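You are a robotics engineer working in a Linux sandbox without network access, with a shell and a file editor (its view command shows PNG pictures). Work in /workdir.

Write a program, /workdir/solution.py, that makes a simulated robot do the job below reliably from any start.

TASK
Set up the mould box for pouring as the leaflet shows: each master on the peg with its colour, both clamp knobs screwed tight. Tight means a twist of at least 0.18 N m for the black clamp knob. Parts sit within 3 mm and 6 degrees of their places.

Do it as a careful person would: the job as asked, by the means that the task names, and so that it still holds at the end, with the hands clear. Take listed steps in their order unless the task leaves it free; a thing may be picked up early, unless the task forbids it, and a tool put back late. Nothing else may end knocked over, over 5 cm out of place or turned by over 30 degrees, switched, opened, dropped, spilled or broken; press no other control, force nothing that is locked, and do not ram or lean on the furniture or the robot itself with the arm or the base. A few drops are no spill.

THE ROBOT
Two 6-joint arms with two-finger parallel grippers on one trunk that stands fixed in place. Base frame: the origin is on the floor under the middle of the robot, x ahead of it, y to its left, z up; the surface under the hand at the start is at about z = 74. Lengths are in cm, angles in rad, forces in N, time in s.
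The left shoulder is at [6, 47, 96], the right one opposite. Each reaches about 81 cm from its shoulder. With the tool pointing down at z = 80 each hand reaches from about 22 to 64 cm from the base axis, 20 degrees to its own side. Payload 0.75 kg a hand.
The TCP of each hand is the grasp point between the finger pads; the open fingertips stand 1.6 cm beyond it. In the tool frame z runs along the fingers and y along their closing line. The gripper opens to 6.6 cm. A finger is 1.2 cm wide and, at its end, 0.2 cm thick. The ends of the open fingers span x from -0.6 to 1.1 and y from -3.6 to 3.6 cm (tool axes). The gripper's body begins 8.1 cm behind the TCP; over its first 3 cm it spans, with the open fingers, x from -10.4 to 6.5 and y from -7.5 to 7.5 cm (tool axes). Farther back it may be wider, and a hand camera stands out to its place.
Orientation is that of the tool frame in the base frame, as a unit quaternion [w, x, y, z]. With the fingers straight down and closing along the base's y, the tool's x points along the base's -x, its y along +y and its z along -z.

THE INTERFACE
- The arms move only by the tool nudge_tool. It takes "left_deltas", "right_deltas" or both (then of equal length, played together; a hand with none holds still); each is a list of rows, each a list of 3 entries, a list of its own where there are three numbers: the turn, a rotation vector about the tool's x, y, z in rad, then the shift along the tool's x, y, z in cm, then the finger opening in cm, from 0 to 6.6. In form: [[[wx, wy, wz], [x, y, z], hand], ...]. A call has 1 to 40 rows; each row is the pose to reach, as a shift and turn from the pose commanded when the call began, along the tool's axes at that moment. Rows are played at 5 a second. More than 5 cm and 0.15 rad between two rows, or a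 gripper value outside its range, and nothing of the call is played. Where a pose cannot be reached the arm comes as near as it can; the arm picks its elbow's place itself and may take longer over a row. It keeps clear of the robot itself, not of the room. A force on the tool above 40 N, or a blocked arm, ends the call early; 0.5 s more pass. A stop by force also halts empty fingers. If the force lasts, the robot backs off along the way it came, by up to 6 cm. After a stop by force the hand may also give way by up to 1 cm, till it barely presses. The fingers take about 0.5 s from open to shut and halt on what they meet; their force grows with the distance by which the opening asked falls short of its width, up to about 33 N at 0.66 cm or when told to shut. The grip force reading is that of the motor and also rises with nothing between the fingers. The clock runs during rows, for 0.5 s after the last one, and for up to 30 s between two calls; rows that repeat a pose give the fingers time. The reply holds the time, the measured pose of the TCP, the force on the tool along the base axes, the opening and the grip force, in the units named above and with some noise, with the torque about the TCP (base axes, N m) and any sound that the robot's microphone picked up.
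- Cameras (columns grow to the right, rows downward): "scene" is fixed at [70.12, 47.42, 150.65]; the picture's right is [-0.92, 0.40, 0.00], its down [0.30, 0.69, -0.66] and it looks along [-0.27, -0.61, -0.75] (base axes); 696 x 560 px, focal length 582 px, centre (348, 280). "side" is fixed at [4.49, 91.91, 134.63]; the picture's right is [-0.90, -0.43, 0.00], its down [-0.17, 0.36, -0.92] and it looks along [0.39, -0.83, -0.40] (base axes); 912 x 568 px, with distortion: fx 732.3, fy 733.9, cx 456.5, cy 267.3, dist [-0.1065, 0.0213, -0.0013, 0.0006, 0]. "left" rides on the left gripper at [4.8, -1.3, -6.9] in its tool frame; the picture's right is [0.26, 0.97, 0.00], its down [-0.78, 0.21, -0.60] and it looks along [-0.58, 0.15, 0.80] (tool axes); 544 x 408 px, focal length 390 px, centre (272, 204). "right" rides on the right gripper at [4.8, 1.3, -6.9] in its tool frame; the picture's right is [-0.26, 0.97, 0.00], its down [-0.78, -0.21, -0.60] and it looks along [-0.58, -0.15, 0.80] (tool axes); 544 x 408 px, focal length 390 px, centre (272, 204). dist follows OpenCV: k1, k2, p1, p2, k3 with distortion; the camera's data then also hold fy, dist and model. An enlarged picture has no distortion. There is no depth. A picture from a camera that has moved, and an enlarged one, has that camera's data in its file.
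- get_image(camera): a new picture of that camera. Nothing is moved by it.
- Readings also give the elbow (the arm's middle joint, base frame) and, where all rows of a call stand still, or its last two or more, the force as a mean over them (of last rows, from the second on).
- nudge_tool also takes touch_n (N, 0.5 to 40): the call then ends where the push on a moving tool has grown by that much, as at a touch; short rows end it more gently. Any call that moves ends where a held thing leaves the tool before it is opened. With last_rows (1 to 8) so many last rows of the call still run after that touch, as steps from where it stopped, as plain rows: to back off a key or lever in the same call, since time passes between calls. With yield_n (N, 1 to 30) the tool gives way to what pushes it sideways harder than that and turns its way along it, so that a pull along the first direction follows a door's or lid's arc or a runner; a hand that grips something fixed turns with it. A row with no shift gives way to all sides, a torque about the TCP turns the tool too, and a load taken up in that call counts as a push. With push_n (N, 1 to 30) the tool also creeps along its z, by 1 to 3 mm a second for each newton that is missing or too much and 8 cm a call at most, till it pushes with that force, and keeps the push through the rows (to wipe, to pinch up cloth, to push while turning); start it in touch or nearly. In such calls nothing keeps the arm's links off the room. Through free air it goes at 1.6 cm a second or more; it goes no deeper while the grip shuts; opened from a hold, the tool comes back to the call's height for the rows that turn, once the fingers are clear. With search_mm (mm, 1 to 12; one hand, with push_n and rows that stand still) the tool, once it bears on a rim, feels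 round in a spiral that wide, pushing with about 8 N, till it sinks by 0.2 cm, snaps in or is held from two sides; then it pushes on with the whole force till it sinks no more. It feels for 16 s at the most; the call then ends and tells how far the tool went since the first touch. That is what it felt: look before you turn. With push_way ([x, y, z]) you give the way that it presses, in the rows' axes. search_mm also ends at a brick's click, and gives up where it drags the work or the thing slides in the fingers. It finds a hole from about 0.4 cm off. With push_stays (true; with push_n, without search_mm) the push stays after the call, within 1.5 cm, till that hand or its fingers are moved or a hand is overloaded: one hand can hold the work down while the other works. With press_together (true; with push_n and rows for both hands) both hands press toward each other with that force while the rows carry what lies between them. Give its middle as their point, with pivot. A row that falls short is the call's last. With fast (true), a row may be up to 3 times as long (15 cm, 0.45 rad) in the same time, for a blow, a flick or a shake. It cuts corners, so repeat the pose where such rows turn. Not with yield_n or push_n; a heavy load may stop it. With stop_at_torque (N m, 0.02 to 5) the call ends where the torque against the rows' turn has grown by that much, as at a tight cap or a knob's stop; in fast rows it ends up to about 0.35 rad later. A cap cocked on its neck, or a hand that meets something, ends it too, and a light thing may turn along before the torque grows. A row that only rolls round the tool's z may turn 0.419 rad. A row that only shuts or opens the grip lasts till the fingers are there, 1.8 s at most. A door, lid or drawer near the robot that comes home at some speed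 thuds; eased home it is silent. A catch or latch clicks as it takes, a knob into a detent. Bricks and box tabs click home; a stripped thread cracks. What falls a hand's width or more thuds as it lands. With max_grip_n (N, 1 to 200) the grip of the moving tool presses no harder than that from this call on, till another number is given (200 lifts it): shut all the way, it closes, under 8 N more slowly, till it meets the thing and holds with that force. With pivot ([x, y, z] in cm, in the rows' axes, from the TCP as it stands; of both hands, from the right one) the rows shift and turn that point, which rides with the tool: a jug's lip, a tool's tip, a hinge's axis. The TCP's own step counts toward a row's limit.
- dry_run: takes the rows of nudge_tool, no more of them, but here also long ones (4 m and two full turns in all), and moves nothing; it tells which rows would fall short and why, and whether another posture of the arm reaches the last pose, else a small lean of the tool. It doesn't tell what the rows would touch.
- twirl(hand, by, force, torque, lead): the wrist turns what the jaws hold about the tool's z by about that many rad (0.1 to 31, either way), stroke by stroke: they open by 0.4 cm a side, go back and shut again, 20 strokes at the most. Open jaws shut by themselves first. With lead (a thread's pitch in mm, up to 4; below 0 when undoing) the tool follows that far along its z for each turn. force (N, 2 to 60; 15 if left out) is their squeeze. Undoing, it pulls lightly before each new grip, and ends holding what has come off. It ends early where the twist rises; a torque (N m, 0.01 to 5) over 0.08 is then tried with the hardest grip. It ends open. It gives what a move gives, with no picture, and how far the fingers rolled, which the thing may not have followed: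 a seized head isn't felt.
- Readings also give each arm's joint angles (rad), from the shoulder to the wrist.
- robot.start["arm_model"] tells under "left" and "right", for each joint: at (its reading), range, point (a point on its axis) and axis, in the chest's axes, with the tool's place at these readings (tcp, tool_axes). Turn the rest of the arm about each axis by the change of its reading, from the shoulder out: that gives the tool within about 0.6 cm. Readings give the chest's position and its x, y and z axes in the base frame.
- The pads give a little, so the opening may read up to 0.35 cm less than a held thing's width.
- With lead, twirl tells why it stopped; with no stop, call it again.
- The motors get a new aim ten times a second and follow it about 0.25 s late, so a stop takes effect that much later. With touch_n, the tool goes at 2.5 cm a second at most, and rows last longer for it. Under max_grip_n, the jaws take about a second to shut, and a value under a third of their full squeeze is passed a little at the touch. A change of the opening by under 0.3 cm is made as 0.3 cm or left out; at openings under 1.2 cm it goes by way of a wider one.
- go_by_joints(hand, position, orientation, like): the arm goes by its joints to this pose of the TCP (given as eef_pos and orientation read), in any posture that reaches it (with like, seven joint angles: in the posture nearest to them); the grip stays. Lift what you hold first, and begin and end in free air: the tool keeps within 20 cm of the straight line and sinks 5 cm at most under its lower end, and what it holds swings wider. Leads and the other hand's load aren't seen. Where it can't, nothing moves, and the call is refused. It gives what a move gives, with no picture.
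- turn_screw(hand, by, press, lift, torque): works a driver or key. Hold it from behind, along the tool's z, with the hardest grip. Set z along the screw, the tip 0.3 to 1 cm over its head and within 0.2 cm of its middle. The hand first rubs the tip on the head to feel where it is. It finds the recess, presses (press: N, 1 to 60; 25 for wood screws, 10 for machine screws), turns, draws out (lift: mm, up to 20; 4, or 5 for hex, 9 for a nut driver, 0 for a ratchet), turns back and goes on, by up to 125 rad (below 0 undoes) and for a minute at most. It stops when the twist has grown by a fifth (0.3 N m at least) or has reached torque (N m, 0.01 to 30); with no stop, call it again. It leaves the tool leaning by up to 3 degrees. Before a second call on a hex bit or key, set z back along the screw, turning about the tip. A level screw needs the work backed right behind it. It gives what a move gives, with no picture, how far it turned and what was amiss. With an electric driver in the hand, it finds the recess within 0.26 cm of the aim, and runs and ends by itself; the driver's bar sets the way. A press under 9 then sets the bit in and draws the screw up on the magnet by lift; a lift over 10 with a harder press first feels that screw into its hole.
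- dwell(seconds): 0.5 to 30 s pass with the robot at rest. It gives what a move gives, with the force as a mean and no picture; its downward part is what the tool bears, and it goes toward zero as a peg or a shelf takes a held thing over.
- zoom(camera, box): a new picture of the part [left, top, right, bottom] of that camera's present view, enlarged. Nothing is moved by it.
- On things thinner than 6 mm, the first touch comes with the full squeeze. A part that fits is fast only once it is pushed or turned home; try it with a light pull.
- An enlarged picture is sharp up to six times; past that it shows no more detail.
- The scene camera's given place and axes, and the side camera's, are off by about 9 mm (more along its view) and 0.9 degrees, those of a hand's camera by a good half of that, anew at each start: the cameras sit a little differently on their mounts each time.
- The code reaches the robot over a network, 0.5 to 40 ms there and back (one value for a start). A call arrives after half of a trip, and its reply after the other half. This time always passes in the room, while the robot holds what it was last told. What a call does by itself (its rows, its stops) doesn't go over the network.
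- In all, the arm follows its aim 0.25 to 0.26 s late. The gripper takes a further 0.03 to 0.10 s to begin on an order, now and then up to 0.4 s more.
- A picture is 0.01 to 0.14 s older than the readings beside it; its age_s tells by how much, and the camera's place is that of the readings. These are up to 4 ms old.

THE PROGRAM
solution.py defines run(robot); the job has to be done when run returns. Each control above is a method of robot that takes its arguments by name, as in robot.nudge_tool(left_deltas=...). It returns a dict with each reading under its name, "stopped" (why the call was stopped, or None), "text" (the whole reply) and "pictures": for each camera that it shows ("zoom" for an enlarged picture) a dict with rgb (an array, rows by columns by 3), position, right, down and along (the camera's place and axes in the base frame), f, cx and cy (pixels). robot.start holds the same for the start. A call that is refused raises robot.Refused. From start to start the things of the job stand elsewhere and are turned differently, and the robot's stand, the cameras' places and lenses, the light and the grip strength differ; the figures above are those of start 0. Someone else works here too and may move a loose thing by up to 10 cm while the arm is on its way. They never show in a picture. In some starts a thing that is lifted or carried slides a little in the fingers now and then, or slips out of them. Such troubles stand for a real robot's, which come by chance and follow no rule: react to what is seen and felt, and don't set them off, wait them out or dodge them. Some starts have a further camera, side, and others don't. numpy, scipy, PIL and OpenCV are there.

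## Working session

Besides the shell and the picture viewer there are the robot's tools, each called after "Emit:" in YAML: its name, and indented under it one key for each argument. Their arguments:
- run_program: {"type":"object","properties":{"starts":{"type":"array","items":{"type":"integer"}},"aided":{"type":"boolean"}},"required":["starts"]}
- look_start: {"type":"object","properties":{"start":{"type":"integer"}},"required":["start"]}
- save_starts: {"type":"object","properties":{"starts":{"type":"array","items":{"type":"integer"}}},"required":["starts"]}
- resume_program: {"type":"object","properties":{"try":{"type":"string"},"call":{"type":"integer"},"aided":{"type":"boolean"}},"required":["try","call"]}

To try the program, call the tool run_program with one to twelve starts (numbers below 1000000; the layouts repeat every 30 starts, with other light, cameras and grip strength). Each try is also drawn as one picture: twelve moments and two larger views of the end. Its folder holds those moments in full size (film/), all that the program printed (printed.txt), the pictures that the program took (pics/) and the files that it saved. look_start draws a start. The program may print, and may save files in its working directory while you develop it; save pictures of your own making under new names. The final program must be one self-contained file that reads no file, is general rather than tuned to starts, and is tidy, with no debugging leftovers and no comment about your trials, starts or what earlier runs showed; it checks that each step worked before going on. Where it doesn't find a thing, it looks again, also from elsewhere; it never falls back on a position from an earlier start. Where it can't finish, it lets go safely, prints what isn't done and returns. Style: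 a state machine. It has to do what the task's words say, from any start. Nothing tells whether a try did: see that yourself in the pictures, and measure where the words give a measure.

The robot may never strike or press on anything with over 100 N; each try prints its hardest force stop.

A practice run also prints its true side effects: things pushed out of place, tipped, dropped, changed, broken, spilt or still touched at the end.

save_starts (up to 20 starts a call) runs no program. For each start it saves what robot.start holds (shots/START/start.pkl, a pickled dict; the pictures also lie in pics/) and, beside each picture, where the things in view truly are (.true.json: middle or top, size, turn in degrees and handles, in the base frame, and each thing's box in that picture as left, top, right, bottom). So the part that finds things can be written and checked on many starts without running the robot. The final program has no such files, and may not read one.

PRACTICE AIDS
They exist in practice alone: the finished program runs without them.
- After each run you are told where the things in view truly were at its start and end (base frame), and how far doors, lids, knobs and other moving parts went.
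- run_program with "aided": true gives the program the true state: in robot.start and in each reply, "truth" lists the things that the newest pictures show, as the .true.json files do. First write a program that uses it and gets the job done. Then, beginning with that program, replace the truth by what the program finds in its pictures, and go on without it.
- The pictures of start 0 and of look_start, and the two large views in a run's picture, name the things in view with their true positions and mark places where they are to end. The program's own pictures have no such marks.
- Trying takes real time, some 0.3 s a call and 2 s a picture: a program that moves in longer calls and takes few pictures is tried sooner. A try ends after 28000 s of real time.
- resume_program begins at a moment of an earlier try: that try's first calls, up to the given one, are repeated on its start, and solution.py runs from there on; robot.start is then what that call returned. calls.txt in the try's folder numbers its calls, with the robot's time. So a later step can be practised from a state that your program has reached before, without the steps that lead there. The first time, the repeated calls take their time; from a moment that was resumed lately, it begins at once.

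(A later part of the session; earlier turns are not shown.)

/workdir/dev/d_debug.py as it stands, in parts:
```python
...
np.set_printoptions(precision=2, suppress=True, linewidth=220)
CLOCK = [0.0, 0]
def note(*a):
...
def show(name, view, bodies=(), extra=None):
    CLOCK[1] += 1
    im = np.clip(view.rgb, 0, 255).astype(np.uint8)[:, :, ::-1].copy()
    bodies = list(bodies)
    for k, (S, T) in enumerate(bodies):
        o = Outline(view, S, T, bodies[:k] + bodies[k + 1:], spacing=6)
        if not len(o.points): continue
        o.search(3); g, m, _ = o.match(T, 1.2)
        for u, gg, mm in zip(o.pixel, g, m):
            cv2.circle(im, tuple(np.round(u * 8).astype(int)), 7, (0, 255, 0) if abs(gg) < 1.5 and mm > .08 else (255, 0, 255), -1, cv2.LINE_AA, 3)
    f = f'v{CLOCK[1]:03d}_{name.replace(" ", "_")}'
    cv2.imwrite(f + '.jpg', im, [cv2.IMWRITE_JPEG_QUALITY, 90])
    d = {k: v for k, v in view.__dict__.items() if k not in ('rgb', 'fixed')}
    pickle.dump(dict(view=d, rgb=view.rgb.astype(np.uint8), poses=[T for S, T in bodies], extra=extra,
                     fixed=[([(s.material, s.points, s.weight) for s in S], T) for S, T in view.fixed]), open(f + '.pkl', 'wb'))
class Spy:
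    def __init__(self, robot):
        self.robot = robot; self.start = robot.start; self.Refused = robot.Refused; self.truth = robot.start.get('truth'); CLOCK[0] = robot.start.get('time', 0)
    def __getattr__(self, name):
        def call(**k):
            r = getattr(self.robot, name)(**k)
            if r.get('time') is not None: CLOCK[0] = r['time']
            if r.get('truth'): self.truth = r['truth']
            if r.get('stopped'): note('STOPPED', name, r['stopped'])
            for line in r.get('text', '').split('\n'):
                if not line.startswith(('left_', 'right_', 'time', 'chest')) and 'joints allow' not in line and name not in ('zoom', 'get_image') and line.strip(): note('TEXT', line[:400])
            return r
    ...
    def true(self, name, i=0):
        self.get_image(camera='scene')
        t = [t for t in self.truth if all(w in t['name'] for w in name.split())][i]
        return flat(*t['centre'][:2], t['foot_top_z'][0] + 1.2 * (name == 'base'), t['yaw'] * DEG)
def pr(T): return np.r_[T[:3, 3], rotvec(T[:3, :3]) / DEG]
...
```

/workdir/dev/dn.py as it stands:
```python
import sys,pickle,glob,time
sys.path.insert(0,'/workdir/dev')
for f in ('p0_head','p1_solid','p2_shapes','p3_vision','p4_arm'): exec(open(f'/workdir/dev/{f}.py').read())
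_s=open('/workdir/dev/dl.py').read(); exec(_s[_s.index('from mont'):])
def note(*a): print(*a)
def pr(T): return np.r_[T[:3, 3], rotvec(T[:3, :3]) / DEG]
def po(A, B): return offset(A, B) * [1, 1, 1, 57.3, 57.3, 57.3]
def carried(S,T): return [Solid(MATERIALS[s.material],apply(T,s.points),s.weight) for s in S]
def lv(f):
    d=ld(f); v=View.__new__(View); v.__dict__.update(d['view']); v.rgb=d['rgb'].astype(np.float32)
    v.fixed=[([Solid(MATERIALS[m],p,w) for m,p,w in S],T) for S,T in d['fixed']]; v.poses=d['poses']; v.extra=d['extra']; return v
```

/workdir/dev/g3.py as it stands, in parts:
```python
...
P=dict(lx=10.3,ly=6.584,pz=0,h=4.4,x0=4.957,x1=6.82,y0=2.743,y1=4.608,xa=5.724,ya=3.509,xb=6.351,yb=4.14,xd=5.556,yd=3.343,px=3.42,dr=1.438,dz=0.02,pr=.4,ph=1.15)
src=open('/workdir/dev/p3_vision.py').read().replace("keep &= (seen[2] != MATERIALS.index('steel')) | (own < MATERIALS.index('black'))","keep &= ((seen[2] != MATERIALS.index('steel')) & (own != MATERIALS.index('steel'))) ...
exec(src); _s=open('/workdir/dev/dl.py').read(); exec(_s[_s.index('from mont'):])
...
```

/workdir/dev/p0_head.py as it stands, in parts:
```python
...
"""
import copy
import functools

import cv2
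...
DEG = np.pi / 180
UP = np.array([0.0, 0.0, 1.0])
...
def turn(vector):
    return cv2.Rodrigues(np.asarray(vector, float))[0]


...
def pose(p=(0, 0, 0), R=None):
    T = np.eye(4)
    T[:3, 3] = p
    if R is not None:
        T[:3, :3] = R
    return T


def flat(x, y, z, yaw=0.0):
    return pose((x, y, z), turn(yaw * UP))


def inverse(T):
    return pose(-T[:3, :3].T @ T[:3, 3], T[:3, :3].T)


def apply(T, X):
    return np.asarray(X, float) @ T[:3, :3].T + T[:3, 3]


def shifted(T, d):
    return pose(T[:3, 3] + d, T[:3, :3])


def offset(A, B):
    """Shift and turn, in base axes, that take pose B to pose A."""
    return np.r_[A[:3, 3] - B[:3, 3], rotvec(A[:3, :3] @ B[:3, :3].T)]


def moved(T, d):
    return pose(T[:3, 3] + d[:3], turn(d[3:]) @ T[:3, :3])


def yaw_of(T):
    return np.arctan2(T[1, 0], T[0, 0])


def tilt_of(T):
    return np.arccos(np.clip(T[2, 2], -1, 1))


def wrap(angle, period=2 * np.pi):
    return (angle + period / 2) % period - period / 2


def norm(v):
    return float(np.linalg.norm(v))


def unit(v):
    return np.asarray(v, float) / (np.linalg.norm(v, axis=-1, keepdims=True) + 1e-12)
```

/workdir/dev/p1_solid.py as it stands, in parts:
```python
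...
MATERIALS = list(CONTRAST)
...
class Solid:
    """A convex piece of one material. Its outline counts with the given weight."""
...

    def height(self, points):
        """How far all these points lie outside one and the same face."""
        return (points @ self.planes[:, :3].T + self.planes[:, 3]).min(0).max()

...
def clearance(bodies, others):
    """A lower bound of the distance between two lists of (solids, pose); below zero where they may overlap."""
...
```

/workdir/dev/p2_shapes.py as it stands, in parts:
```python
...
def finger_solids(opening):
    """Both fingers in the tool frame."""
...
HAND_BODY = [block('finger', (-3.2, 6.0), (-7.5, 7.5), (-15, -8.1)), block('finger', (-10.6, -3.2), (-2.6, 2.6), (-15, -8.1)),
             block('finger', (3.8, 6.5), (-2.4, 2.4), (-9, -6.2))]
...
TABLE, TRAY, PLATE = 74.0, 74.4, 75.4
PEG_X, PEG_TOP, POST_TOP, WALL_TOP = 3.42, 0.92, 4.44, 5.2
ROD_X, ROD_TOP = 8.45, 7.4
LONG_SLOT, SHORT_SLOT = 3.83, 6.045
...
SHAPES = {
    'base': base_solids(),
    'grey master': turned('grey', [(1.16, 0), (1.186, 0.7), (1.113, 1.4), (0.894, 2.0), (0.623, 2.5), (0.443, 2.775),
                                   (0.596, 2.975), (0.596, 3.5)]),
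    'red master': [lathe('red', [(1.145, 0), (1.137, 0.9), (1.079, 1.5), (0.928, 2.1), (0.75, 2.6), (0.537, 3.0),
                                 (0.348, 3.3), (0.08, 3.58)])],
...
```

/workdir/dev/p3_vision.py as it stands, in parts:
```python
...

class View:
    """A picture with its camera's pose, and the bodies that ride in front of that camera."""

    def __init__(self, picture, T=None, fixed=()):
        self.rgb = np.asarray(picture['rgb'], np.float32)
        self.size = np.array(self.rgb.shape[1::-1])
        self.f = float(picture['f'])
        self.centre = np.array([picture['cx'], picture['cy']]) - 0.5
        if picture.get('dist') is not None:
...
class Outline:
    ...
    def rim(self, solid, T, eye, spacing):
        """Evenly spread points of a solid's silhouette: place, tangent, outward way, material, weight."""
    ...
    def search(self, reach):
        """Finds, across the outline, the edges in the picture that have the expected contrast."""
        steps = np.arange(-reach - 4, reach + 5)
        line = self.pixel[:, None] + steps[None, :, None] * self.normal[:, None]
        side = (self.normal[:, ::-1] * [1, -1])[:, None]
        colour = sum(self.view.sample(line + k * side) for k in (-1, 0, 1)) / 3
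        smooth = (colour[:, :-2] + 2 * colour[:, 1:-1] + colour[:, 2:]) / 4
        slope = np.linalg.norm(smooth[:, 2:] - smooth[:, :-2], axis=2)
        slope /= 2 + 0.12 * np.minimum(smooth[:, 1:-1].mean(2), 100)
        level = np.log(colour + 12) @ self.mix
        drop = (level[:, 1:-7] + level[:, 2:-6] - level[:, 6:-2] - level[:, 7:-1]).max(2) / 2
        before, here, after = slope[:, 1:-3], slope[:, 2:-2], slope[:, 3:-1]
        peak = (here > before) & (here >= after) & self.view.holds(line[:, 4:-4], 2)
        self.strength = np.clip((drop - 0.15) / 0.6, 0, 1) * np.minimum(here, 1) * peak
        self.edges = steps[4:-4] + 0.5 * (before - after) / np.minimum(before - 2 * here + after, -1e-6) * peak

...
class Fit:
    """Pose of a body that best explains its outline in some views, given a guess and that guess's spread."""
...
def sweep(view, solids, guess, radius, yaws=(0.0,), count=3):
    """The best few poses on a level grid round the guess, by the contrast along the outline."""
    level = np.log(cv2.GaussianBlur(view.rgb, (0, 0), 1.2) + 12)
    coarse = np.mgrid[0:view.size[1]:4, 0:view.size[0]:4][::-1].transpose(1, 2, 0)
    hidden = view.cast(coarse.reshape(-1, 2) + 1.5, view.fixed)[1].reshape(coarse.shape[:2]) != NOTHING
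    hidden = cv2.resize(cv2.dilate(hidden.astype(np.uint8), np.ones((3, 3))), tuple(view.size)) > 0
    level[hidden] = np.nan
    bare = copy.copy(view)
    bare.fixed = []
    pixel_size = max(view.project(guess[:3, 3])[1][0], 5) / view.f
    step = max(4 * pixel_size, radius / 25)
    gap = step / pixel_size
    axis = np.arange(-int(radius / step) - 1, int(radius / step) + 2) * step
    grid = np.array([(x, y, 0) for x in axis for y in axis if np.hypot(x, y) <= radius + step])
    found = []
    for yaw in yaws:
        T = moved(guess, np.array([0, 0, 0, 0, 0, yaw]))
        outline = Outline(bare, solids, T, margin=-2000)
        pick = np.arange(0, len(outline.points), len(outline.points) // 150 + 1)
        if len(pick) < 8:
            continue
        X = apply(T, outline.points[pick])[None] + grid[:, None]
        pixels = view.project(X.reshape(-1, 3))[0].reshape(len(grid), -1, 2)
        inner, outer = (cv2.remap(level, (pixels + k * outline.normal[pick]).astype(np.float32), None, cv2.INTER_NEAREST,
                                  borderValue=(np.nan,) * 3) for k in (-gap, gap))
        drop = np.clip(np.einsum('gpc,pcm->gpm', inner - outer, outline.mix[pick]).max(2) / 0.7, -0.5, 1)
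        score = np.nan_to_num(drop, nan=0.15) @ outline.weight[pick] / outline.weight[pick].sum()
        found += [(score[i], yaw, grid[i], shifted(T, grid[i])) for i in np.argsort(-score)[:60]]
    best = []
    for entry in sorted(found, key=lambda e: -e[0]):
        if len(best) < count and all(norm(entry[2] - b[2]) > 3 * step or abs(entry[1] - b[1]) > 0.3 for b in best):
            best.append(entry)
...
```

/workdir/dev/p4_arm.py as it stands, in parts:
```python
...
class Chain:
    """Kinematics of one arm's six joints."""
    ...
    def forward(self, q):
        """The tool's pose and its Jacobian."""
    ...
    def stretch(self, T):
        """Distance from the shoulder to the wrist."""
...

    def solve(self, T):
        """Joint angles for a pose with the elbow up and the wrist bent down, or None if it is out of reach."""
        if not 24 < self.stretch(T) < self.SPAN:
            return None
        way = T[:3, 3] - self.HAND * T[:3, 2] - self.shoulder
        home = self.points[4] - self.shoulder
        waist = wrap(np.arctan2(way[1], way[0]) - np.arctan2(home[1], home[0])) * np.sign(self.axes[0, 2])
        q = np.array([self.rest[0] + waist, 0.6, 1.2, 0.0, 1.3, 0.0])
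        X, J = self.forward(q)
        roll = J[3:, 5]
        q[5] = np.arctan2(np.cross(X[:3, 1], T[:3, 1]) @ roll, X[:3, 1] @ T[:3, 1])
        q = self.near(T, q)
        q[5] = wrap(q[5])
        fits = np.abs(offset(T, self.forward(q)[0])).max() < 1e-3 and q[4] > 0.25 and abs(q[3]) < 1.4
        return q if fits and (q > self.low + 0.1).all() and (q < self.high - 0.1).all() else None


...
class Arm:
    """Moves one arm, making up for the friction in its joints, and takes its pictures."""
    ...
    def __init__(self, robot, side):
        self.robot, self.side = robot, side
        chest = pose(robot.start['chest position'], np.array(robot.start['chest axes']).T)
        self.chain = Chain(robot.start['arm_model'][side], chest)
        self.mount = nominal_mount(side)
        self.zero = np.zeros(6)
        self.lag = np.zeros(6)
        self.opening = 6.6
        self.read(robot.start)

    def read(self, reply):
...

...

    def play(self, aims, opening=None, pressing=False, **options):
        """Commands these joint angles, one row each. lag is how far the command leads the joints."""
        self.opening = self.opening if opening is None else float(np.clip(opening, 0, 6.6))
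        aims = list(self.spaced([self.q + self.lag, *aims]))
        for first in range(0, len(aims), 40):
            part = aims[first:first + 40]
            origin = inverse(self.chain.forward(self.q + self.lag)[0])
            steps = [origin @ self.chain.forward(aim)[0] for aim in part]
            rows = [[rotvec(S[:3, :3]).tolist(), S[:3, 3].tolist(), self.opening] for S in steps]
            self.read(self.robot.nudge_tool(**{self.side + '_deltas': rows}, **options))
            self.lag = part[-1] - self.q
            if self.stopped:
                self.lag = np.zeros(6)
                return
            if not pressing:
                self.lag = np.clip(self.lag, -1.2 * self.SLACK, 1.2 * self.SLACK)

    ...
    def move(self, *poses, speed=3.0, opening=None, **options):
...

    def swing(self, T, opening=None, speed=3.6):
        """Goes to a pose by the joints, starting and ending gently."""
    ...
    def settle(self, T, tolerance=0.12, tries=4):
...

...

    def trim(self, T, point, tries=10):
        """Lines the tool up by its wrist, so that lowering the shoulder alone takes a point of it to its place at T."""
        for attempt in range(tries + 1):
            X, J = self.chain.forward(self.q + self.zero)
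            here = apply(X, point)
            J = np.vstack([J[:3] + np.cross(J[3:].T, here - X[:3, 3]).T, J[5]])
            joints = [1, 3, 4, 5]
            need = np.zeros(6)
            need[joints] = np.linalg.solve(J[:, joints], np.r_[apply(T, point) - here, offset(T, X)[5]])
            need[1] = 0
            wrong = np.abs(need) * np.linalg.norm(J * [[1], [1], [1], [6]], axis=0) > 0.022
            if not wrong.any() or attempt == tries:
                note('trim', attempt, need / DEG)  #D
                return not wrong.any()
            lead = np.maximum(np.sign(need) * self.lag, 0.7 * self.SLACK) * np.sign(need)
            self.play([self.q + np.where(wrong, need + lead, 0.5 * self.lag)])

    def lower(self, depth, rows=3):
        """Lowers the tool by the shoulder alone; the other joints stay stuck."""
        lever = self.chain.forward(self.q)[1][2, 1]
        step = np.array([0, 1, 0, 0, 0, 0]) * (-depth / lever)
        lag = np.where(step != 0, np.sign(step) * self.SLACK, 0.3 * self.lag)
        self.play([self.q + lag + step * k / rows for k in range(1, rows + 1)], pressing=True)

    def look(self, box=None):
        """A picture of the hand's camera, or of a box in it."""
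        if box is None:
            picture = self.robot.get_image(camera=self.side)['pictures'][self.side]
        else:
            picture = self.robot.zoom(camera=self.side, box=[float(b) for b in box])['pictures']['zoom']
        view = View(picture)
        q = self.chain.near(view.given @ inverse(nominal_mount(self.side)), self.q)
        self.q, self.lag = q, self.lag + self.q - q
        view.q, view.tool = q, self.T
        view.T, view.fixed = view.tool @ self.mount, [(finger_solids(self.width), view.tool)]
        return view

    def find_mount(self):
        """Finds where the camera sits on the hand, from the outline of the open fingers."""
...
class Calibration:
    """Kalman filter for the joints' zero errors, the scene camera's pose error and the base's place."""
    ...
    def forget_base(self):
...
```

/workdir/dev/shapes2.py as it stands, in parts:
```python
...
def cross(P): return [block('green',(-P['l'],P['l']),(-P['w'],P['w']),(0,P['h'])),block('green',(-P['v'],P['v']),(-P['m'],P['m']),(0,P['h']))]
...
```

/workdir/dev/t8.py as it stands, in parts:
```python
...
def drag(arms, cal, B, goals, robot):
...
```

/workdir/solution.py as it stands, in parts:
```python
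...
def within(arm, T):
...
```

View /workdir/pics/a.png

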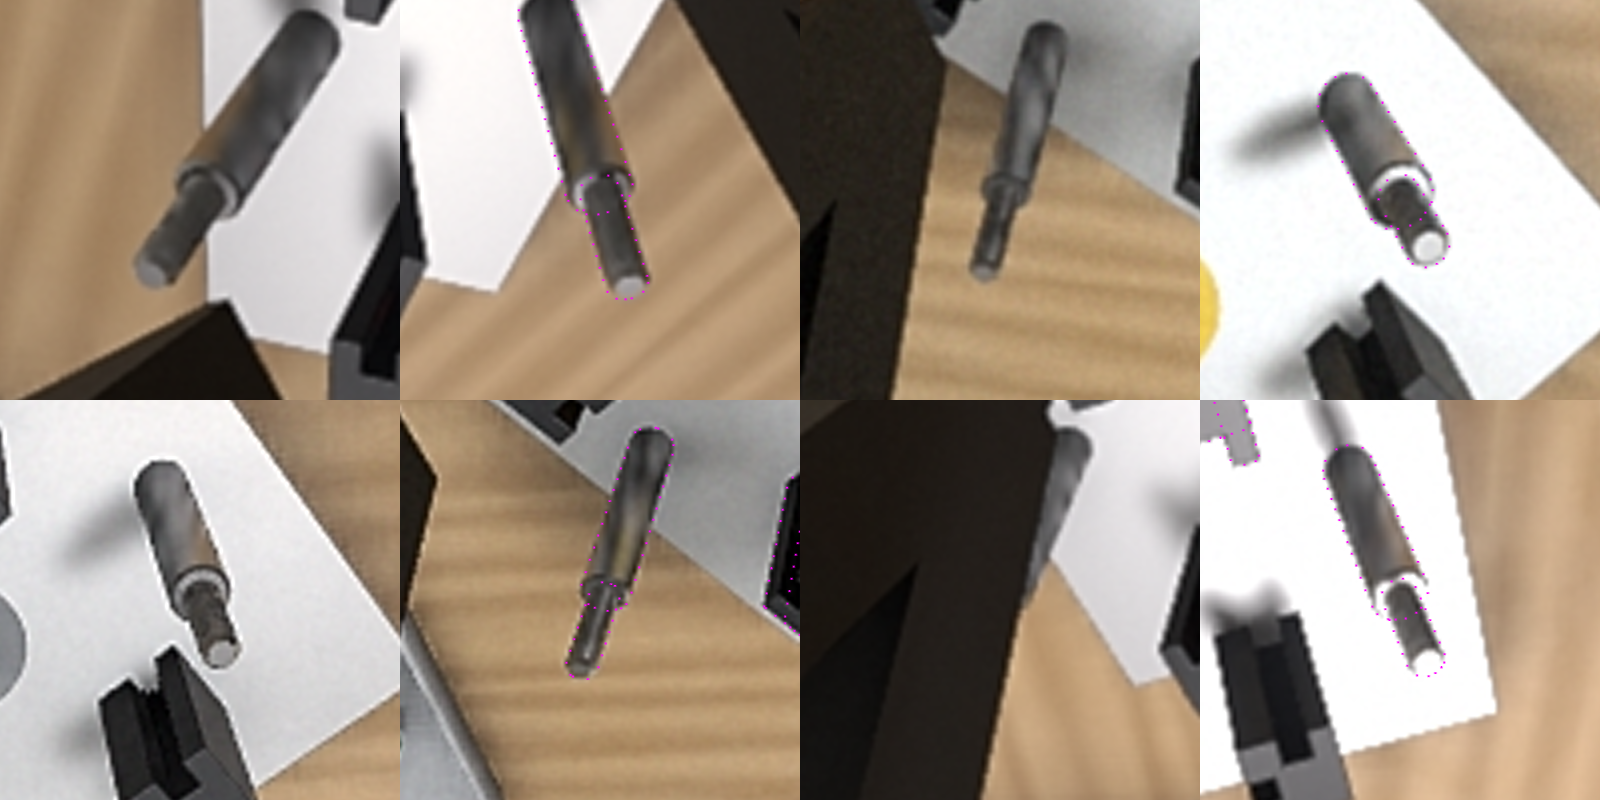

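```bash
cd /workdir/dev; cat > p5_grasp.py <<'E'


# ---------------------------------------------------------------- parts and grasps

DOWN = pose(R=np.diag([-1.0, 1.0, -1.0]))
TIP = np.array([0.35, 0.0, 1.6])
ROUND = np.arange(24) * 15 * DEG

Kind = collections.namedtuple('Kind', 'width grip entry half drop turns')
Kind.__doc__ = """width, grip: opening and squeeze of the fingers on the part; entry: its rise above the seat where it
meets its guide; half: how far from its middle the guides are; drop: how far it may slide home by itself;
turns: the turns about the upright that leave it the same."""

KINDS = {
    'grey master': Kind(2.35, 200, PEG_TOP, 0, 0, ROUND),
    'yellow master': Kind(2.25, 200, PEG_TOP, 0, 0, ROUND),
    'red master': Kind(2.28, 200, PEG_TOP, 0, 0, ROUND),
    'long wall': Kind(0.5, 200, POST_TOP, 5.3, 2.0, (0, np.pi)),
    'short wall': Kind(0.5, 200, POST_TOP, 3.1, 2.0, (0, np.pi)),
    'cross': Kind(2.8, 200, ROD_TOP - WALL_TOP, ROD_X, 0, (0, np.pi)),
    'knob': Kind(2.9, 200, ROD_TOP - CROSS_TOP, 0, 0, ROUND),
    'cup': Kind(4.2, 10, 1.17, 0, 0, ROUND),
}

# The leaflet's steps: which part goes where in the base's frame.
STEPS = [
    ('grey master', flat(-PEG_X, 0, 0)), ('yellow master', flat(PEG_X, 0, 0)), ('red master', flat(0, 0, 0)),
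    ('long wall', flat(0, LONG_SLOT, 0)), ('long wall', flat(0, -LONG_SLOT, 0)),
    ('short wall', flat(SHORT_SLOT, 0, 0, np.pi / 2)), ('short wall', flat(-SHORT_SLOT, 0, 0, np.pi / 2)),
    ('cross', flat(0, 0, WALL_TOP)),
    ('knob', flat(ROD_X, 0, CROSS_TOP)), ('knob', flat(-ROD_X, 0, CROSS_TOP)),
    ('cup', flat(0, 0, CROSS_TOP - 1.17)),
]


def tool(p, yaw=0.0, pitch=0.0, roll=0.0, deeper=0.0):
    """The tool with its fingertips at p, or that much deeper along the fingers."""
    lean = pose(R=turn([roll, 0, 0]) @ turn([0, -pitch, 0]))
    return flat(*p, yaw) @ lean @ DOWN @ pose(deeper * UP - TIP)


def back(T, distance):
    return T @ pose(-distance * UP)


def hand(T, opening):
    return finger_solids(round(min(opening, 6.6), 1)) + HAND_BODY, T


def lowest(bodies):
    return min((solid.points @ T[2, :3]).min() + T[2, 3] for solids, T in bodies for solid in solids)


@functools.lru_cache(maxsize=None)
def grasps(kind):
    """Ways to hold a part: (cost, the tool's pose in the part's frame)."""
    if 'master' in kind:
        height = 1.4 if 'yellow' in kind else 0.95
        return [(abs(pitch) / 10, tool((0, 0, height), yaw, pitch * DEG, deeper=0.35))
                for yaw in ROUND for pitch in (0, 12, -12, 25, -25)]
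    if 'wall' in kind:
        return [(abs(pitch) / 12 + abs(x) / 3 + (2.2 - depth), tool((x, 0, WALL_TOP - depth), yaw, pitch * DEG))
                for yaw in (0, np.pi) for pitch in (0, 12, -12, 24, -24, 35, -35)
                for x in ((0, 1.3, -1.3, 2.6, -2.6) if 'long' in kind else (0, 1.3, -1.3)) for depth in (2.2, 1.5)]
    if kind == 'cross':
        return [(abs(pitch) / 12, tool((x, 0, 0.3), yaw, pitch * DEG, deeper=0.6))
                for yaw in (0, np.pi) for x in (-2.9, 2.9) for pitch in (0, 12, -12, 24, -24, 35, -35)]
    if kind == 'knob':
        return [(0, tool((0, 0, 0.35), yaw + np.pi / 2) @ pose((0.2, 0, 0))) for yaw in ROUND[::4]]
    return [(abs(pitch) / 10, tool((0, 0, 3.0), yaw, pitch * DEG, deeper=0.7)) for yaw in ROUND for pitch in (0, 12, -12, 25, -25)]
E
cat > p6_job.py <<'E'


# ---------------------------------------------------------------- the job

STATION = np.array([29.5, 0.0])
CRUISE = 84.5
BASE = SHAPES['base']


class Thing:
    """A part, its pose as last seen and, while it is held, its arm and its pose in the tool frame."""

    def __init__(self, kind, T):
        self.kind, self.T = kind, T
        self.arm = self.held = None
        self.missed = []

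    @property
    def body(self):
        return SHAPES[self.kind], self.arm.T @ self.held if self.arm else self.T


class Job:
    """The state machine. Each state is a method that returns the next one."""

    def __init__(self, robot):
        self.arms = {side: Arm(robot, side) for side in ('left', 'right')}
        self.calibration = Calibration(self.arms)
        self.base = None
        self.loose = []
        self.done = set()
        self.step = self.thing = None

    # ------------------------------------------------------------ moving about

    def other(self, arm):
        return self.arms['left' if arm.side == 'right' else 'right']

    def travel(self, arm, T, opening=None):
        """Goes to a pose over the top of everything on the table."""
        def raised(X):
            load = [(SHAPES[self.thing.kind], X @ self.thing.held)] if self.thing and self.thing.arm is arm else []
            return arm.within(shifted(X, max(CRUISE - lowest([hand(X, 6.6)] + load), 0) * UP))

        start, end = raised(arm.T), raised(T)
        if start[2, 3] > arm.T[2, 3] + 0.5:
            arm.move(start)
        arm.swing(end, opening)
        if end[2, 3] > T[2, 3] + 0.1:
            arm.move(T)

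    def park(self, arm):
        T = tool((32, 28 * arm.sign, 94))
        if norm(offset(T, arm.T)[:3]) > 3:
            self.travel(arm, T, 6.6)

    def watch(self, arm):
        """Puts an arm where its camera looks at the base from the side."""
        T = arm.aimed(self.base[:3, 3] + 3.5 * UP, -arm.sign * 2.15, 30, 0.55)
        if norm(offset(T, arm.T)[:3]) > 2:
            self.travel(arm, T, 6.6)

    # ------------------------------------------------------------ seeing

    def box(self, B=None):
        """The base and the parts that are in place."""
        B = self.base if B is None else B
        return [(BASE, B)] + [(SHAPES[STEPS[k][0]], B @ STEPS[k][1]) for k in sorted(self.done)]

    def around(self, thing=None):
        return [t.body for t in self.loose if t is not thing] + self.box()

    def assembly(self):
        """The base and the parts in place as one body."""
        return BASE + [solid.moved(STEPS[k][1], 0.2) for k in sorted(self.done) for solid in SHAPES[STEPS[k][0]]]

    def see_base(self, view, guess, others=()):
        """Fits the base in a picture, searching round the guess if need be."""
        solids, spread = self.assembly(), [1, 1, 1, 0.03, 0.03, 0.1]
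        fit = Fit([view], solids, guess, spread, others, WIDE)
        if fit.support < 0.8:
            fits = [Fit([view], solids, T, spread, others, WIDE) for T in sweep(view, solids, guess, 5, np.arange(-4, 5) * 0.1)]
            fit = max(fits + [fit], key=lambda f: f.support)
        note('base', fit.support, fit.count, po(fit.T, guess)); show('base', view, [(solids, fit.T), *others])  #D
        return fit if fit.support > 0.65 else None

    def see(self, arm, thing, radius):
        """Looks for a loose part near where it was last seen."""
        view, solids, others = arm.look(), SHAPES[thing.kind], self.around(thing)
        spread = [1, 1, 0.25, 0.01, 0.01, 0.1 if KINDS[thing.kind].half or thing.kind == 'knob' else 1e-3]
        fits = [Fit([view], solids, thing.T, spread, others, WIDE)]
        if fits[0].support < 0.7:
            fits += [Fit([view], solids, T, spread, others, WIDE) for T in sweep(view, solids, thing.T, radius)]
        fit = max(fits, key=lambda f: f.support)
        note('see', thing.kind, fit.support, fit.count, po(fit.T, thing.T)); show(thing.kind, view, [(solids, fit.T), *others])  #D
        if fit.support > 0.5:
            thing.T = fit.T
        return fit.support > 0.5

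    def measure(self, arm, spread):
        """Finds the base and the current part from both hands at once; returns the part's pose in the base's frame."""
        thing, watcher = self.thing, self.other(arm)
        solids, guess = thing.body
        far, near = watcher.look(self.base[:3, 3] + 3.5 * UP, 1.6), arm.look()
        far.fixed += [hand(near.tool, arm.width)]
        seen = self.see_base(far, self.base, [thing.body])
        if seen is None:
            return None
        base = Fit([near], self.assembly(), seen.T, [0.15, 0.15, 0.15, 0.005, 0.005, 0.005], [thing.body], WIDE)
        self.base = base.T if base.support > 0.6 else seen.T
        far.T = self.base @ inverse(seen.T) @ far.T
        far.fixed[0] = far.fixed[0][0], self.base @ inverse(seen.T) @ far.tool
        fit = Fit([far, near], solids, guess, spread, self.box(), WIDE)
        note('measure near base', base.support, base.count, po(base.T, seen.T), thing.kind, fit.support, fit.count, po(fit.T, guess))  #D
        show('far', far, [(solids, fit.T), *self.box()]); show('near', near, [(solids, fit.T), *self.box()])  #D
        if fit.support < 0.5:
            return None
        thing.T = fit.T
        if thing.arm:
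            thing.held = inverse(arm.T) @ fit.T
        return inverse(self.base) @ fit.T

    # ------------------------------------------------------------ planning

    def seats(self, arm, kind, grasp):
        """Ways to bring a part, held so, to its seat: (cost, the part's pose in the base's frame, rise at release)."""
        found = []
        for yaw in KINDS[kind].turns:
            seat = STEPS[self.step][1] @ flat(0, 0, 0, yaw)
            T = self.base @ seat @ grasp
            q = arm.chain.solve(shifted(T, (KINDS[kind].entry + 1) * UP))
            if q is None:
                continue
            for rise in np.arange(0, KINDS[kind].drop + 0.1, 0.5):
                body = hand(shifted(T, rise * UP), KINDS[kind].width + 0.7)
                gap = min(clearance([body], self.around(self.thing)), lowest([body]) - PLATE + 0.2)
                if gap > 0.25:
                    blind = 0.0 if KINDS[kind].half else max(-(seat @ grasp)[:2, 0] @ seat[:2, 3], 0) / 4
                    found.append((0.6 * rise + 0.6 / gap + 0.3 * abs(q[5]) + blind + arm.chain.strain(T), seat, rise))
                    break
        return found

    def plan(self, thing):
        """The best arm, grasp and sideways lean for taking a part to its seat, or None."""
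        kind, options, plans = KINDS[thing.kind], [], []
        for arm in self.arms.values():
            for cost, grasp in grasps(thing.kind):
                for lean in (0, 4, -4, 8, -8, 12, -12) if kind.half else (0,):
                    grip = pose(apply(grasp, TIP))
                    leaning = grip @ pose(R=turn([lean * DEG, 0, 0])) @ inverse(grip) @ grasp
                    T = thing.T @ leaning
                    if arm.chain.stretch(shifted(T, 5 * UP)) < Chain.SPAN:
                        tried = sum(norm(offset(T, X)[3:]) < 0.3 for X in thing.missed)
                        options.append((cost + abs(lean) / 3 + arm.chain.strain(T) + 2 * tried, arm, grasp, leaning))
        for cost, arm, grasp, leaning in sorted(options, key=lambda o: o[0]):
            if plans and cost + 1 > min(p[0] for p in plans):
                break
            T = thing.T @ leaning
            q = arm.chain.solve(T)
            if q is None or lowest([hand(T, 6.6)]) < TABLE + 0.05:
                continue
            gap = clearance([hand(back(T, d), kind.width + 1.6) for d in (0, 3)], self.around(thing))
            seats = self.seats(arm, thing.kind, grasp) if gap > 0.2 else []
            if seats:
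                plans.append((cost + 0.6 / gap + 0.3 * abs(q[5]) + min(s[0] for s in seats), arm, grasp, leaning))
        return min(plans, key=lambda p: p[0])[1:] if plans else None

    # ------------------------------------------------------------ states

    def prepare(self):
        for arm in self.arms.values():
            arm.swing(tool((32, 28 * arm.sign, 94)))
            arm.find_mount()
        return self.find_base

    def find_base(self):
        self.base = ROBOT.true('base')  #D
        return self.bring_base

    def within_reach(self):
        """Whether each seat lies in reach of the arm on whose side the part waits."""
        for kind, seat in STEPS:
            arm = self.arms['right' if kind in ('cross', 'knob', 'cup') else 'left']
            if arm.chain.stretch(tool(apply(self.base @ seat, [0, 0, 5 if 'wall' in kind else 2.5]))) > Chain.SPAN - 1:
                return False
        return abs(self.base[0, 3] - STATION[0]) < 2.5

    def bring_base(self):
        """Draws the base by a post out from between the trays to where both arms reach it."""
        if self.within_reach():
            return self.calibrate
        B = self.base
        yaw = yaw_of(B)
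        askew = wrap(yaw + 0.2, np.pi)
        goals = [flat(*STATION, PLATE, yaw - askew + np.clip(askew, -0.15, 0.15))]
        if B[0, 3] > STATION[0] + 3:
            goals.insert(0, flat(STATION[0] + 1, B[1, 3], PLATE, yaw))
        options = []
        for arm, sx, sy, k, pitch in itertools.product(self.arms.values(), (-1, 1), (-1, 1), range(4), (0, 0.2, -0.2, 0.4, -0.4, 0.6, -0.6)):
            grasp = tool((5.9 * sx, 3.68 * sy, 2.6), k * np.pi / 2, pitch)
            count, last = -1, None
            for G in [B] + goals:
                q = arm.chain.solve(shifted(G @ grasp, 5 * UP))
                if q is None or (last is not None and abs(q[5] - last[5]) > 2.6):
                    break
                count, last = count + 1, q
            if count > 0 and clearance([hand(grasp, 3.2)], self.box(np.eye(4))) > 0.25:
                lever, way = apply(B @ grasp, TIP)[:2] - B[:2, 3], unit(goals[0][:2, 3] - B[:2, 3])
                trailing = -0.4 * lever @ way if len(goals) > 1 else 0
                options.append((-3 * count + 3 * abs(pitch) + trailing, arm, grasp, count))
        _, arm, grasp, count = min(options, key=lambda o: o[0])
        note('drag', arm.side, count, pr(grasp), [pr(G) for G in goals])  #D
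        self.park(self.other(arm))
        self.travel(arm, arm.within(back(B @ grasp, 12)), 6.6)
        if not self.learn(arm):
            return self.find_base
        if norm(offset(self.base, B)[:3]) > 3:
            return self.bring_base
        T = self.base @ grasp
        arm.move(back(T, 3.5), opening=3.2)
        arm.move(T, speed=1.5)
        arm.grip(0, max_grip_n=200)
        note('post width', arm.width, po(arm.T, T))  #D
        if abs(arm.width - 1.85) < 0.4:
            for G in goals[:count]:
                arm.drag(G @ grasp)
                note('true base', pr(ROBOT.true('base')), 'goal', pr(G))  #D
            self.base = level(arm.T @ inverse(grasp), PLATE)
        arm.grip(3.2)
        arm.move(back(arm.T, 3), speed=1.5)
        self.calibration.forget_base()
        self.travel(arm, arm.within(arm.aimed(self.base[:3, 3], -arm.sign * 0.7, 30)), 6.6)
        return self.bring_base if self.learn(arm) else self.find_base

    def learn(self, arm):
        """Looks at the base, and learns from it where the base and the hand truly are."""
        view = arm.look()
        fit = self.see_base(view, self.base)
        if fit:
            self.base = self.calibration.learn(arm.side, view, fit)
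        return fit is not None

    def calibrate(self):
        for arm in self.arms.values():
            self.park(self.other(arm))
            for yaw, distance, pitch, x, y in ((0, 26, 0, 0, 3), (1.57, 24, -0.35, -2, 0), (2.15, 28, 0.55, 0, 0)):
                self.travel(arm, arm.within(arm.aimed(self.base[:3, 3] + [x, y * arm.sign, 0], -arm.sign * yaw, distance, pitch)), 6.6)
                if not self.learn(arm):
                    return self.find_base
        note('zero', [a.zero / DEG for a in self.arms.values()], pr(self.base), pr(ROBOT.true('base')))  #D
        return self.next_step

    def next_step(self):
        self.thing = None
        self.step = next((k for k in range(len(STEPS)) if k not in self.done), None)
        return self.find_part if self.step is not None else None

    def find_part(self):
        kind = STEPS[self.step][0]
        self.loose = [Thing(k, T) for k, T in ROBOT.loose(self.base)]  #D
        self.thing = min((t for t in self.loose if t.kind == kind), key=lambda t: t.T[0, 3])
        return self.pick

    def pick(self):
        thing, kind = self.thing, KINDS[self.thing.kind]
        arm, grasp, leaning = self.plan(thing)
        note('plan', thing.kind, arm.side, 'tip', apply(grasp, TIP), 'way', grasp[:3, 2], 'lean', po(leaning, grasp)[3:], arm.chain.stretch(thing.T @ leaning))  #D
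        self.watch(self.other(arm))
        planned = thing.T
        rise = max(s.high[2] for s in SHAPES[thing.kind]) - apply(grasp, TIP)[2] + 0.9
        self.travel(arm, arm.within(back(thing.T @ leaning, 10)), min(kind.width + 3, 6.6))
        if not self.see(arm, thing, 6):
            return self.find_part
        arm.move(arm.within(back(thing.T @ leaning, rise / -grasp[2, 2])))
        if not self.see(arm, thing, 3):
            return self.find_part
        if norm(offset(thing.T, planned)[:3]) > 1:
            return self.pick
        T = thing.T @ leaning
        arm.move(back(T, rise / -grasp[2, 2]), opening=kind.width + 1.6)
        arm.move(T, speed=1.2)
        arm.settle(T, 0.3, 1)
        note('at grasp', po(arm.T, T))  #D
        leans = norm(offset(leaning, grasp)[3:]) > 0.01
        arm.grip(0, max_grip_n=6 if leans else kind.grip)
        note('width', arm.width)  #D
        thing.arm, thing.held = arm, inverse(arm.T @ inverse(leaning) @ grasp) @ thing.T
        thing.held[1, 3] = 0
        arm.move(shifted(arm.T, 1.6 * UP), speed=0.8)
        if leans:
            arm.grip(0, max_grip_n=kind.grip)
        arm.move(arm.within(shifted(arm.T, 4.5 * UP)), speed=1.5)
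        note('width', arm.width)  #D
        if not self.holds():
            thing.missed.append(T)
            return self.lost
        return self.carry

    def holds(self):
        return -0.5 < self.thing.arm.width - KINDS[self.thing.kind].width + 0.25 * ('wall' not in self.thing.kind) - 0.2 < 0.4

    def lost(self):
        raise RuntimeError('lost')

    def goal(self, rise, aside=(0, 0)):
        """The tool's pose for the held part that far over its seat."""
        return self.base @ shifted(self.seat, [*aside, rise]) @ inverse(self.thing.held)

    def carry(self):
        thing, arm = self.thing, self.thing.arm
        _, self.seat, self.rise = min(self.seats(arm, thing.kind, inverse(thing.held)), key=lambda s: s[0])
        note('seat', pr(self.seat), self.rise)  #D
        self.travel(arm, self.goal(KINDS[thing.kind].entry + 1.5))
        return self.insert if self.holds() else self.lost

    def insert(self):
        """Lines the part up just over its guide and lowers it lightly; lifts and aims again where it bears on a rim."""
        thing, kind, arm = self.thing, KINDS[self.thing.kind], self.thing.arm
        spread = [0.3, 0.3, 0.3, 0.03, 0.03, 0.03 if kind.half else 1e-3]
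        if self.measure(arm, spread) is None:
            return self.lost
        for attempt in range(8):
            arm.move(self.goal(kind.entry + 0.4), speed=1.0)
            arm.settle(self.goal(kind.entry + 0.4), 0.25, 2)
            arm.trim(self.goal(kind.entry), thing.held[:3, 3], kind.half)
            before = inverse(self.base @ self.seat) @ thing.body[1]
            arm.lower(before[2, 3] - kind.entry + 0.55)
            note('peck', pr(before), '->', pr(inverse(self.base @ self.seat) @ thing.body[1]))  #D
            seen = self.measure(arm, spread)
            if seen is None:
                return self.lost
            seen = inverse(self.seat) @ seen
            depth = kind.entry - apply(seen, [(-kind.half, 0, 0), (kind.half, 0, 0)])[:, 2]
            note('seen', pr(seen), 'depth', depth)  #D
            if depth.min() > 0.2:
                return self.seat_part
            if thing.kind == 'knob':
                return None
        raise RuntimeError('not in')

    def seat_part(self):
        thing, kind, arm = self.thing, KINDS[self.thing.kind], self.thing.arm
        arm.move(self.goal(self.rise), speed=0.6)
        note('home', pr(inverse(self.base @ self.seat) @ thing.body[1]))  #D
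        arm.grip(kind.width + 0.7)
        thing.arm, thing.T = None, self.base @ self.seat
        arm.move(shifted(arm.T, 5 * UP), speed=1.5)
        return self.check

    def check(self):
        thing = self.thing
        arm = min(self.arms.values(), key=lambda a: norm(a.T[:3, 3] - thing.T[:3, 3]))
        seen = self.measure(arm, [0.3, 0.3, 0.5, 0.05, 0.05, 0.05 if KINDS[thing.kind].half else 1e-3])
        note('CHECK', thing.kind, pr(inverse(self.seat) @ seen), 'true', ROBOT.miss(thing.kind, self.seat))  #D
        self.loose.remove(thing)
        self.done.add(self.step)
        return self.next_step


def run(robot):
    robot = debug_robot(robot)  #D
    state = Job(robot).prepare
    state = debug_resume(robot, state)  #D
    while state:
        debug_save(state)  #D
        state = state()
E
python3 - <<'E'
s=open('p0_head.py').read()
s=s.replace("import copy\nimport functools\n","import collections\nimport copy\nimport functools\nimport itertools\n")
s=s.replace("def tilt_of(T):","def level(T, z):\n    return flat(T[0, 3], T[1, 3], z, yaw_of(T))\n\n\ndef tilt_of(T):")
open('p0_head.py','w').write(s)
s=open('p1_solid.py').read()
s=s.replace("    def height(self, points):","""    def moved(self, T, weight):
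        return Solid(MATERIALS[self.material], apply(T, self.points), self.weight * weight)

    def height(self, points):""")
open('p1_solid.py','w').write(s)
s=open('p2_shapes.py').read()
s=s.replace("ROD_X, ROD_TOP = 8.45, 7.4","ROD_X, ROD_TOP, CROSS_TOP = 8.45, 7.4, 6.0")
open('p2_shapes.py','w').write(s)
s=open('p3_vision.py').read()
s=s.replace("class View:","WIDE = (20, 10, 5, 3, 3)\n\n\nclass View:")
s=s.replace("    level = np.log(cv2.GaussianBlur","    logs = np.log(cv2.GaussianBlur").replace("    level[hidden] = np.nan","    logs[hidden] = np.nan").replace("cv2.remap(level,","cv2.remap(logs,")
s=s.replace("        level = np.log(colour + 12) @ self.mix\n        drop = (level[:, 1:-7] + level[:, 2:-6] - level[:, 6:-2] - level[:, 7:-1])","        tone = np.log(colour + 12) @ self.mix\n        drop = (tone[:, 1:-7] + tone[:, 2:-6] - tone[:, 6:-2] - tone[:, 7:-1])")
open('p3_vision.py','w').write(s)
s=open('p4_arm.py').read()
s=s.replace("""    def solve(self, T):""","""    def strain(self, T):
        \"\"\"A cost that grows as the arm nears its full stretch.\"\"\"
        return max(self.stretch(T) - 56, 0) ** 2 / 6

    def solve(self, T):""")
s=s.replace("self.robot, self.side = robot, side\n","self.robot, self.side, self.sign = robot, side, 1 if side == 'left' else -1\n")
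s=s.replace("""    def play(self, aims""","""    def within(self, T):
        \"\"\"The pose, drawn toward the shoulder as far as needed to be in reach.\"\"\"
        for _ in range(60):
            if self.chain.stretch(T) < Chain.SPAN - 0.05:
                break
            T = shifted(T, 0.3 * unit((self.chain.shoulder - T[:3, 3]) * [1, 1, 0]))
        return T

    def aimed(self, point, yaw, distance, pitch=0.0):
        \"\"\"The tool's pose from which the camera sees a point, that far off, between the open fingers.\"\"\"
        T = tool((0, 0, 0), yaw, pitch)
        eye = self.mount[:3, 3]
        return shifted(T, point - apply(T, eye + distance * unit([-4.8, -eye[1], 9.5])))

    def play(self, aims""")
s=s.replace("""            self.lag = part[-1] - self.q
""","""            self.lag = part[-1] - self.q
            LAGS.append((self.side, self.q, self.lag, part[-1] - ([self.q] + part)[-2], pressing))  #D
""")
a=s.index("    def trim(self"); b=s.index("    def lower(self")
s=s[:a]+'''    def drag(self, T):
        """Draws a gripped thing over the table to a pose of the tool, then slackens the pull."""
        aim = T
        for _ in range(3):
            self.move(aim, speed=1.2, pressing=True)
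            short = offset(T, self.T) * [1, 1, 0, 0, 0, 1]
            note('dragged', po(self.T, T), self.reply[self.side + '_force'])  #D
            if norm(short[:2]) < 0.6 and abs(short[5]) < 0.08:
                break
            aim = moved(aim, np.clip(short, [-3, -3, 0, 0, 0, -0.2], [3, 3, 0, 0, 0, 0.2]))
        self.play([self.q + self.lag / 2, self.q])

    def trim(self, T, point, half, tries=10):
        """Lines the tool up by its wrist, so that lowering the shoulder alone takes a point of it to its place at T.

        The turn about the upright counts by what it shifts at the distance half from that point.
        """
        for attempt in range(tries):
            X, J = self.chain.forward(self.q + self.zero)
            here = apply(X, point)
            J = np.vstack([J[:3] + np.cross(J[3:].T, here - X[:3, 3]).T, J[5]])
            joints = [1, 3, 4, 5] if half else [1, 3, 4]
            error = np.r_[apply(T, point) - here, offset(T, X)[5]]
            need = np.zeros(6)
            need[joints] = np.linalg.solve(J[:len(joints), joints], error[:len(joints)])
            need[1] = 0
            wrong = np.abs(need) * np.linalg.norm(J * [[1], [1], [1], [half]], axis=0) > (0.022 if half else 0.035)
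            if not wrong.any():
                break
            lead = np.maximum(np.sign(need) * self.lag, 0.7 * self.SLACK) * np.sign(need)
            self.play([self.q + np.where(wrong, need + lead, 0.5 * self.lag)])
        note('trim', attempt, need / DEG)  #D

'''+s[b:]
a=s.index("    def look(self"); b=s.index("        view = View(picture)")
s=s[:a]+'''    def look(self, point=None, zoom=1.0):
        """A picture of the hand's camera, enlarged round a point if one is given."""
        if point is None:
            picture = self.robot.get_image(camera=self.side)['pictures'][self.side]
        else:
            lens = self.robot.start['pictures'][self.side]
            size = np.array(lens['rgb'].shape[1::-1])
            P = apply(inverse(self.T @ self.mount), point)
            middle = np.clip(size / 2 + lens['f'] * P[:2] / P[2], size / zoom / 2, size - size / zoom / 2)
            box = np.r_[middle - size / zoom / 2, middle + size / zoom / 2]
            picture = self.robot.zoom(camera=self.side, box=box.tolist())['pictures']['zoom']
'''+s[b:]
s=s.replace("self.chain = Chain(robot.start['arm_model'][side], chest)\n","self.chain = Chain(robot.start['arm_model'][side], chest)\n        lens = robot.start['pictures'][side]\n        self.frame, self.focal = np.array(lens['rgb'].shape[1::-1]), lens['f']\n")
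s=s.replace("""            lens = self.robot.start['pictures'][self.side]
            size = np.array(lens['rgb'].shape[1::-1])
""","""            size = self.frame
""").replace("lens['f'] * P[:2]","self.focal * P[:2]")
open('p4_arm.py','w').write(s)
s=open('d_debug.py').read()
s=s.replace("CLOCK = [0.0, 0]","CLOCK = [0.0, 0, 0]; LAGS = []")
s=s.replace("            r = getattr(self.robot, name)(**k)\n","            r = getattr(self.robot, name)(**k); CLOCK[2] += 1\n")
s=s.replace("1.2 * (name == 'base')","1.4 * (name == 'base')")
s=s.replace("def pr(T)","""    def all(self):
        self.get_image(camera='scene'); out = []
        for t in self.truth:
            self.seen[t['name'] + str(sum(u['name'] == t['name'] for u in out))] = t; out.append(t)
        return [(k, flat(*t['centre'][:2], t['foot_top_z'][0], t['yaw'] * DEG)) for t in out for k in KINDS if all(w in t['name'] for w in k.split())]
    def loose(self, B):
        return [(k, T if KINDS[k].half or k == 'knob' else level(T, T[2, 3]) @ flat(0, 0, 0, -yaw_of(T))) for k, T in self.all() if norm(T[:2, 3] - B[:2, 3]) > 11]
    def miss(self, kind, seat):
        A = self.all(); t = [t for t in self.truth if 'base' in t['name']]
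        if not t: return None
        t = t[0]; S = flat(*t['centre'][:2], PLATE, t['yaw'] * DEG) @ seat
        return min((pr(inverse(S) @ T) for k, T in A if k == kind), key=lambda d: norm(d[:3]), default=None)
def debug_robot(robot):
    global ROBOT
    ROBOT = Spy(robot); return ROBOT
class Pk(pickle.Pickler):
    def persistent_id(self, o):
        if o is ROBOT: return 'robot'
        if isinstance(o, type) and o.__name__ in globals() and globals()[o.__name__] is o and o.__name__ in ('Job', 'Arm', 'Chain', 'Calibration', 'Thing', 'Solid', 'View'): return o.__name__
    def reducer_override(self, o):
        import copyreg
        if type(o).__name__ in ('Job', 'Arm', 'Chain', 'Calibration', 'Thing', 'Solid', 'View'): return copyreg._reconstructor, (type(o), object, None), o.__dict__
        return NotImplemented
class Upk(pickle.Unpickler):
    def persistent_load(self, k): return ROBOT if k == 'robot' else globals()[k]
def debug_save(state):
    note(f'== {state.__name__} call {CLOCK[2]} cpu {time.process_time():.0f} v{CLOCK[1] + 1}')
    with open(f's{CLOCK[2]:04d}.pkl', 'wb') as f: Pk(f).dump((state.__self__, state.__name__, CLOCK[2], CLOCK[0]))
    pickle.dump(LAGS, open('lags.pkl', 'wb'))
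RESUME = None
def debug_resume(robot, state):
    if not RESUME: return state
    job, name, CLOCK[2], CLOCK[0] = Upk(open(RESUME[0], 'rb')).load()
    fresh = state.__self__
    for k, v in fresh.__dict__.items(): job.__dict__.setdefault(k, v)
    return getattr(job, RESUME[1] or name) if not callable(RESUME[1]) else RESUME[1](job)
def pr(T)""")
s=s.replace("self.robot = robot; self.start","self.seen = {}; self.robot = robot; self.start")
s=s.replace("""        if not len(o.points): continue""","""        if not len(o.points) or k > 3: continue""")
open('d_debug.py','w').write(s)
E
cat > mk.sh <<'E'
#!/bin/bash
# mk.sh [RUN CALL [STATE]] ; EXTRA=file
cd /workdir/dev; cat p0_head.py p1_solid.py p2_shapes.py p3_vision.py p4_arm.py p5_grasp.py p6_job.py d_debug.py $EXTRA > ../solution.py
if [ -n "$1" ]; then echo "RESUME = '$(ls /workdir/runs/$1*/s$(printf %04d $2).pkl)', ${3:-None}" >> ../solution.py; fi
python3 -m py_compile ../solution.py
E
sed -i "s/('p0_head','p1_solid','p2_shapes','p3_vision','p4_arm')/('p0_head','p1_solid','p2_shapes','p3_vision','p4_arm','p5_grasp','p6_job')/" dn.py
./mk.sh; head -5 ../runs/016_start2/calls.txt; sed -n 42,47p ../runs/016_start2/calls.txt | cut -c1-150; python3 -c "
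import pickle;s=pickle.load(open('/workdir/shots/2/start.pkl','rb'));print(s.keys(), s['pictures'].keys(), s['pictures']['left'].keys(), s['arm_model']['left']['range'])"
```

```text
1 2.6 s nudge_tool
2 2.6 s get_image
3 4.7 s nudge_tool
4 4.7 s get_image
5 5.1 s get_image
42 62.6 s nudge_tool
43 62.6 s get_image
44 67.6 s nudge_tool
45 67.6 s get_image
46 71.4 s nudge_tool
47 71.4 s get_image
dict_keys(['stopped', 'text', 'time', 'left_eef_pos', 'left_orientation', 'left_force', 'left_ft_torque', 'left_gripper_width', 'left_gripper_force', 'left_joint angles', 'left_elbow', 'right_eef_pos', 'right_orientation', 'right_force', 'right_ft_torque', 'right_gripper_width', 'right_gripper_force', 'right_joint angles', 'right_elbow', 'chest position', 'chest axes', 'pictures', 'arm_model']) dict_keys(['scene', 'right', 'left', 'side']) dict_keys(['position', 'right', 'down', 'along', 'f', 'cx', 'cy', 'age_s', 'rgb']) [[-3.05433, 3.05433], [-1.81514, 1.22173], [0.0, 0.0], [0.03491, 3.10669], [-3.05433, 3.05433], [-1.8326, 2.19911], [-3.05433, 3.05433]]
```

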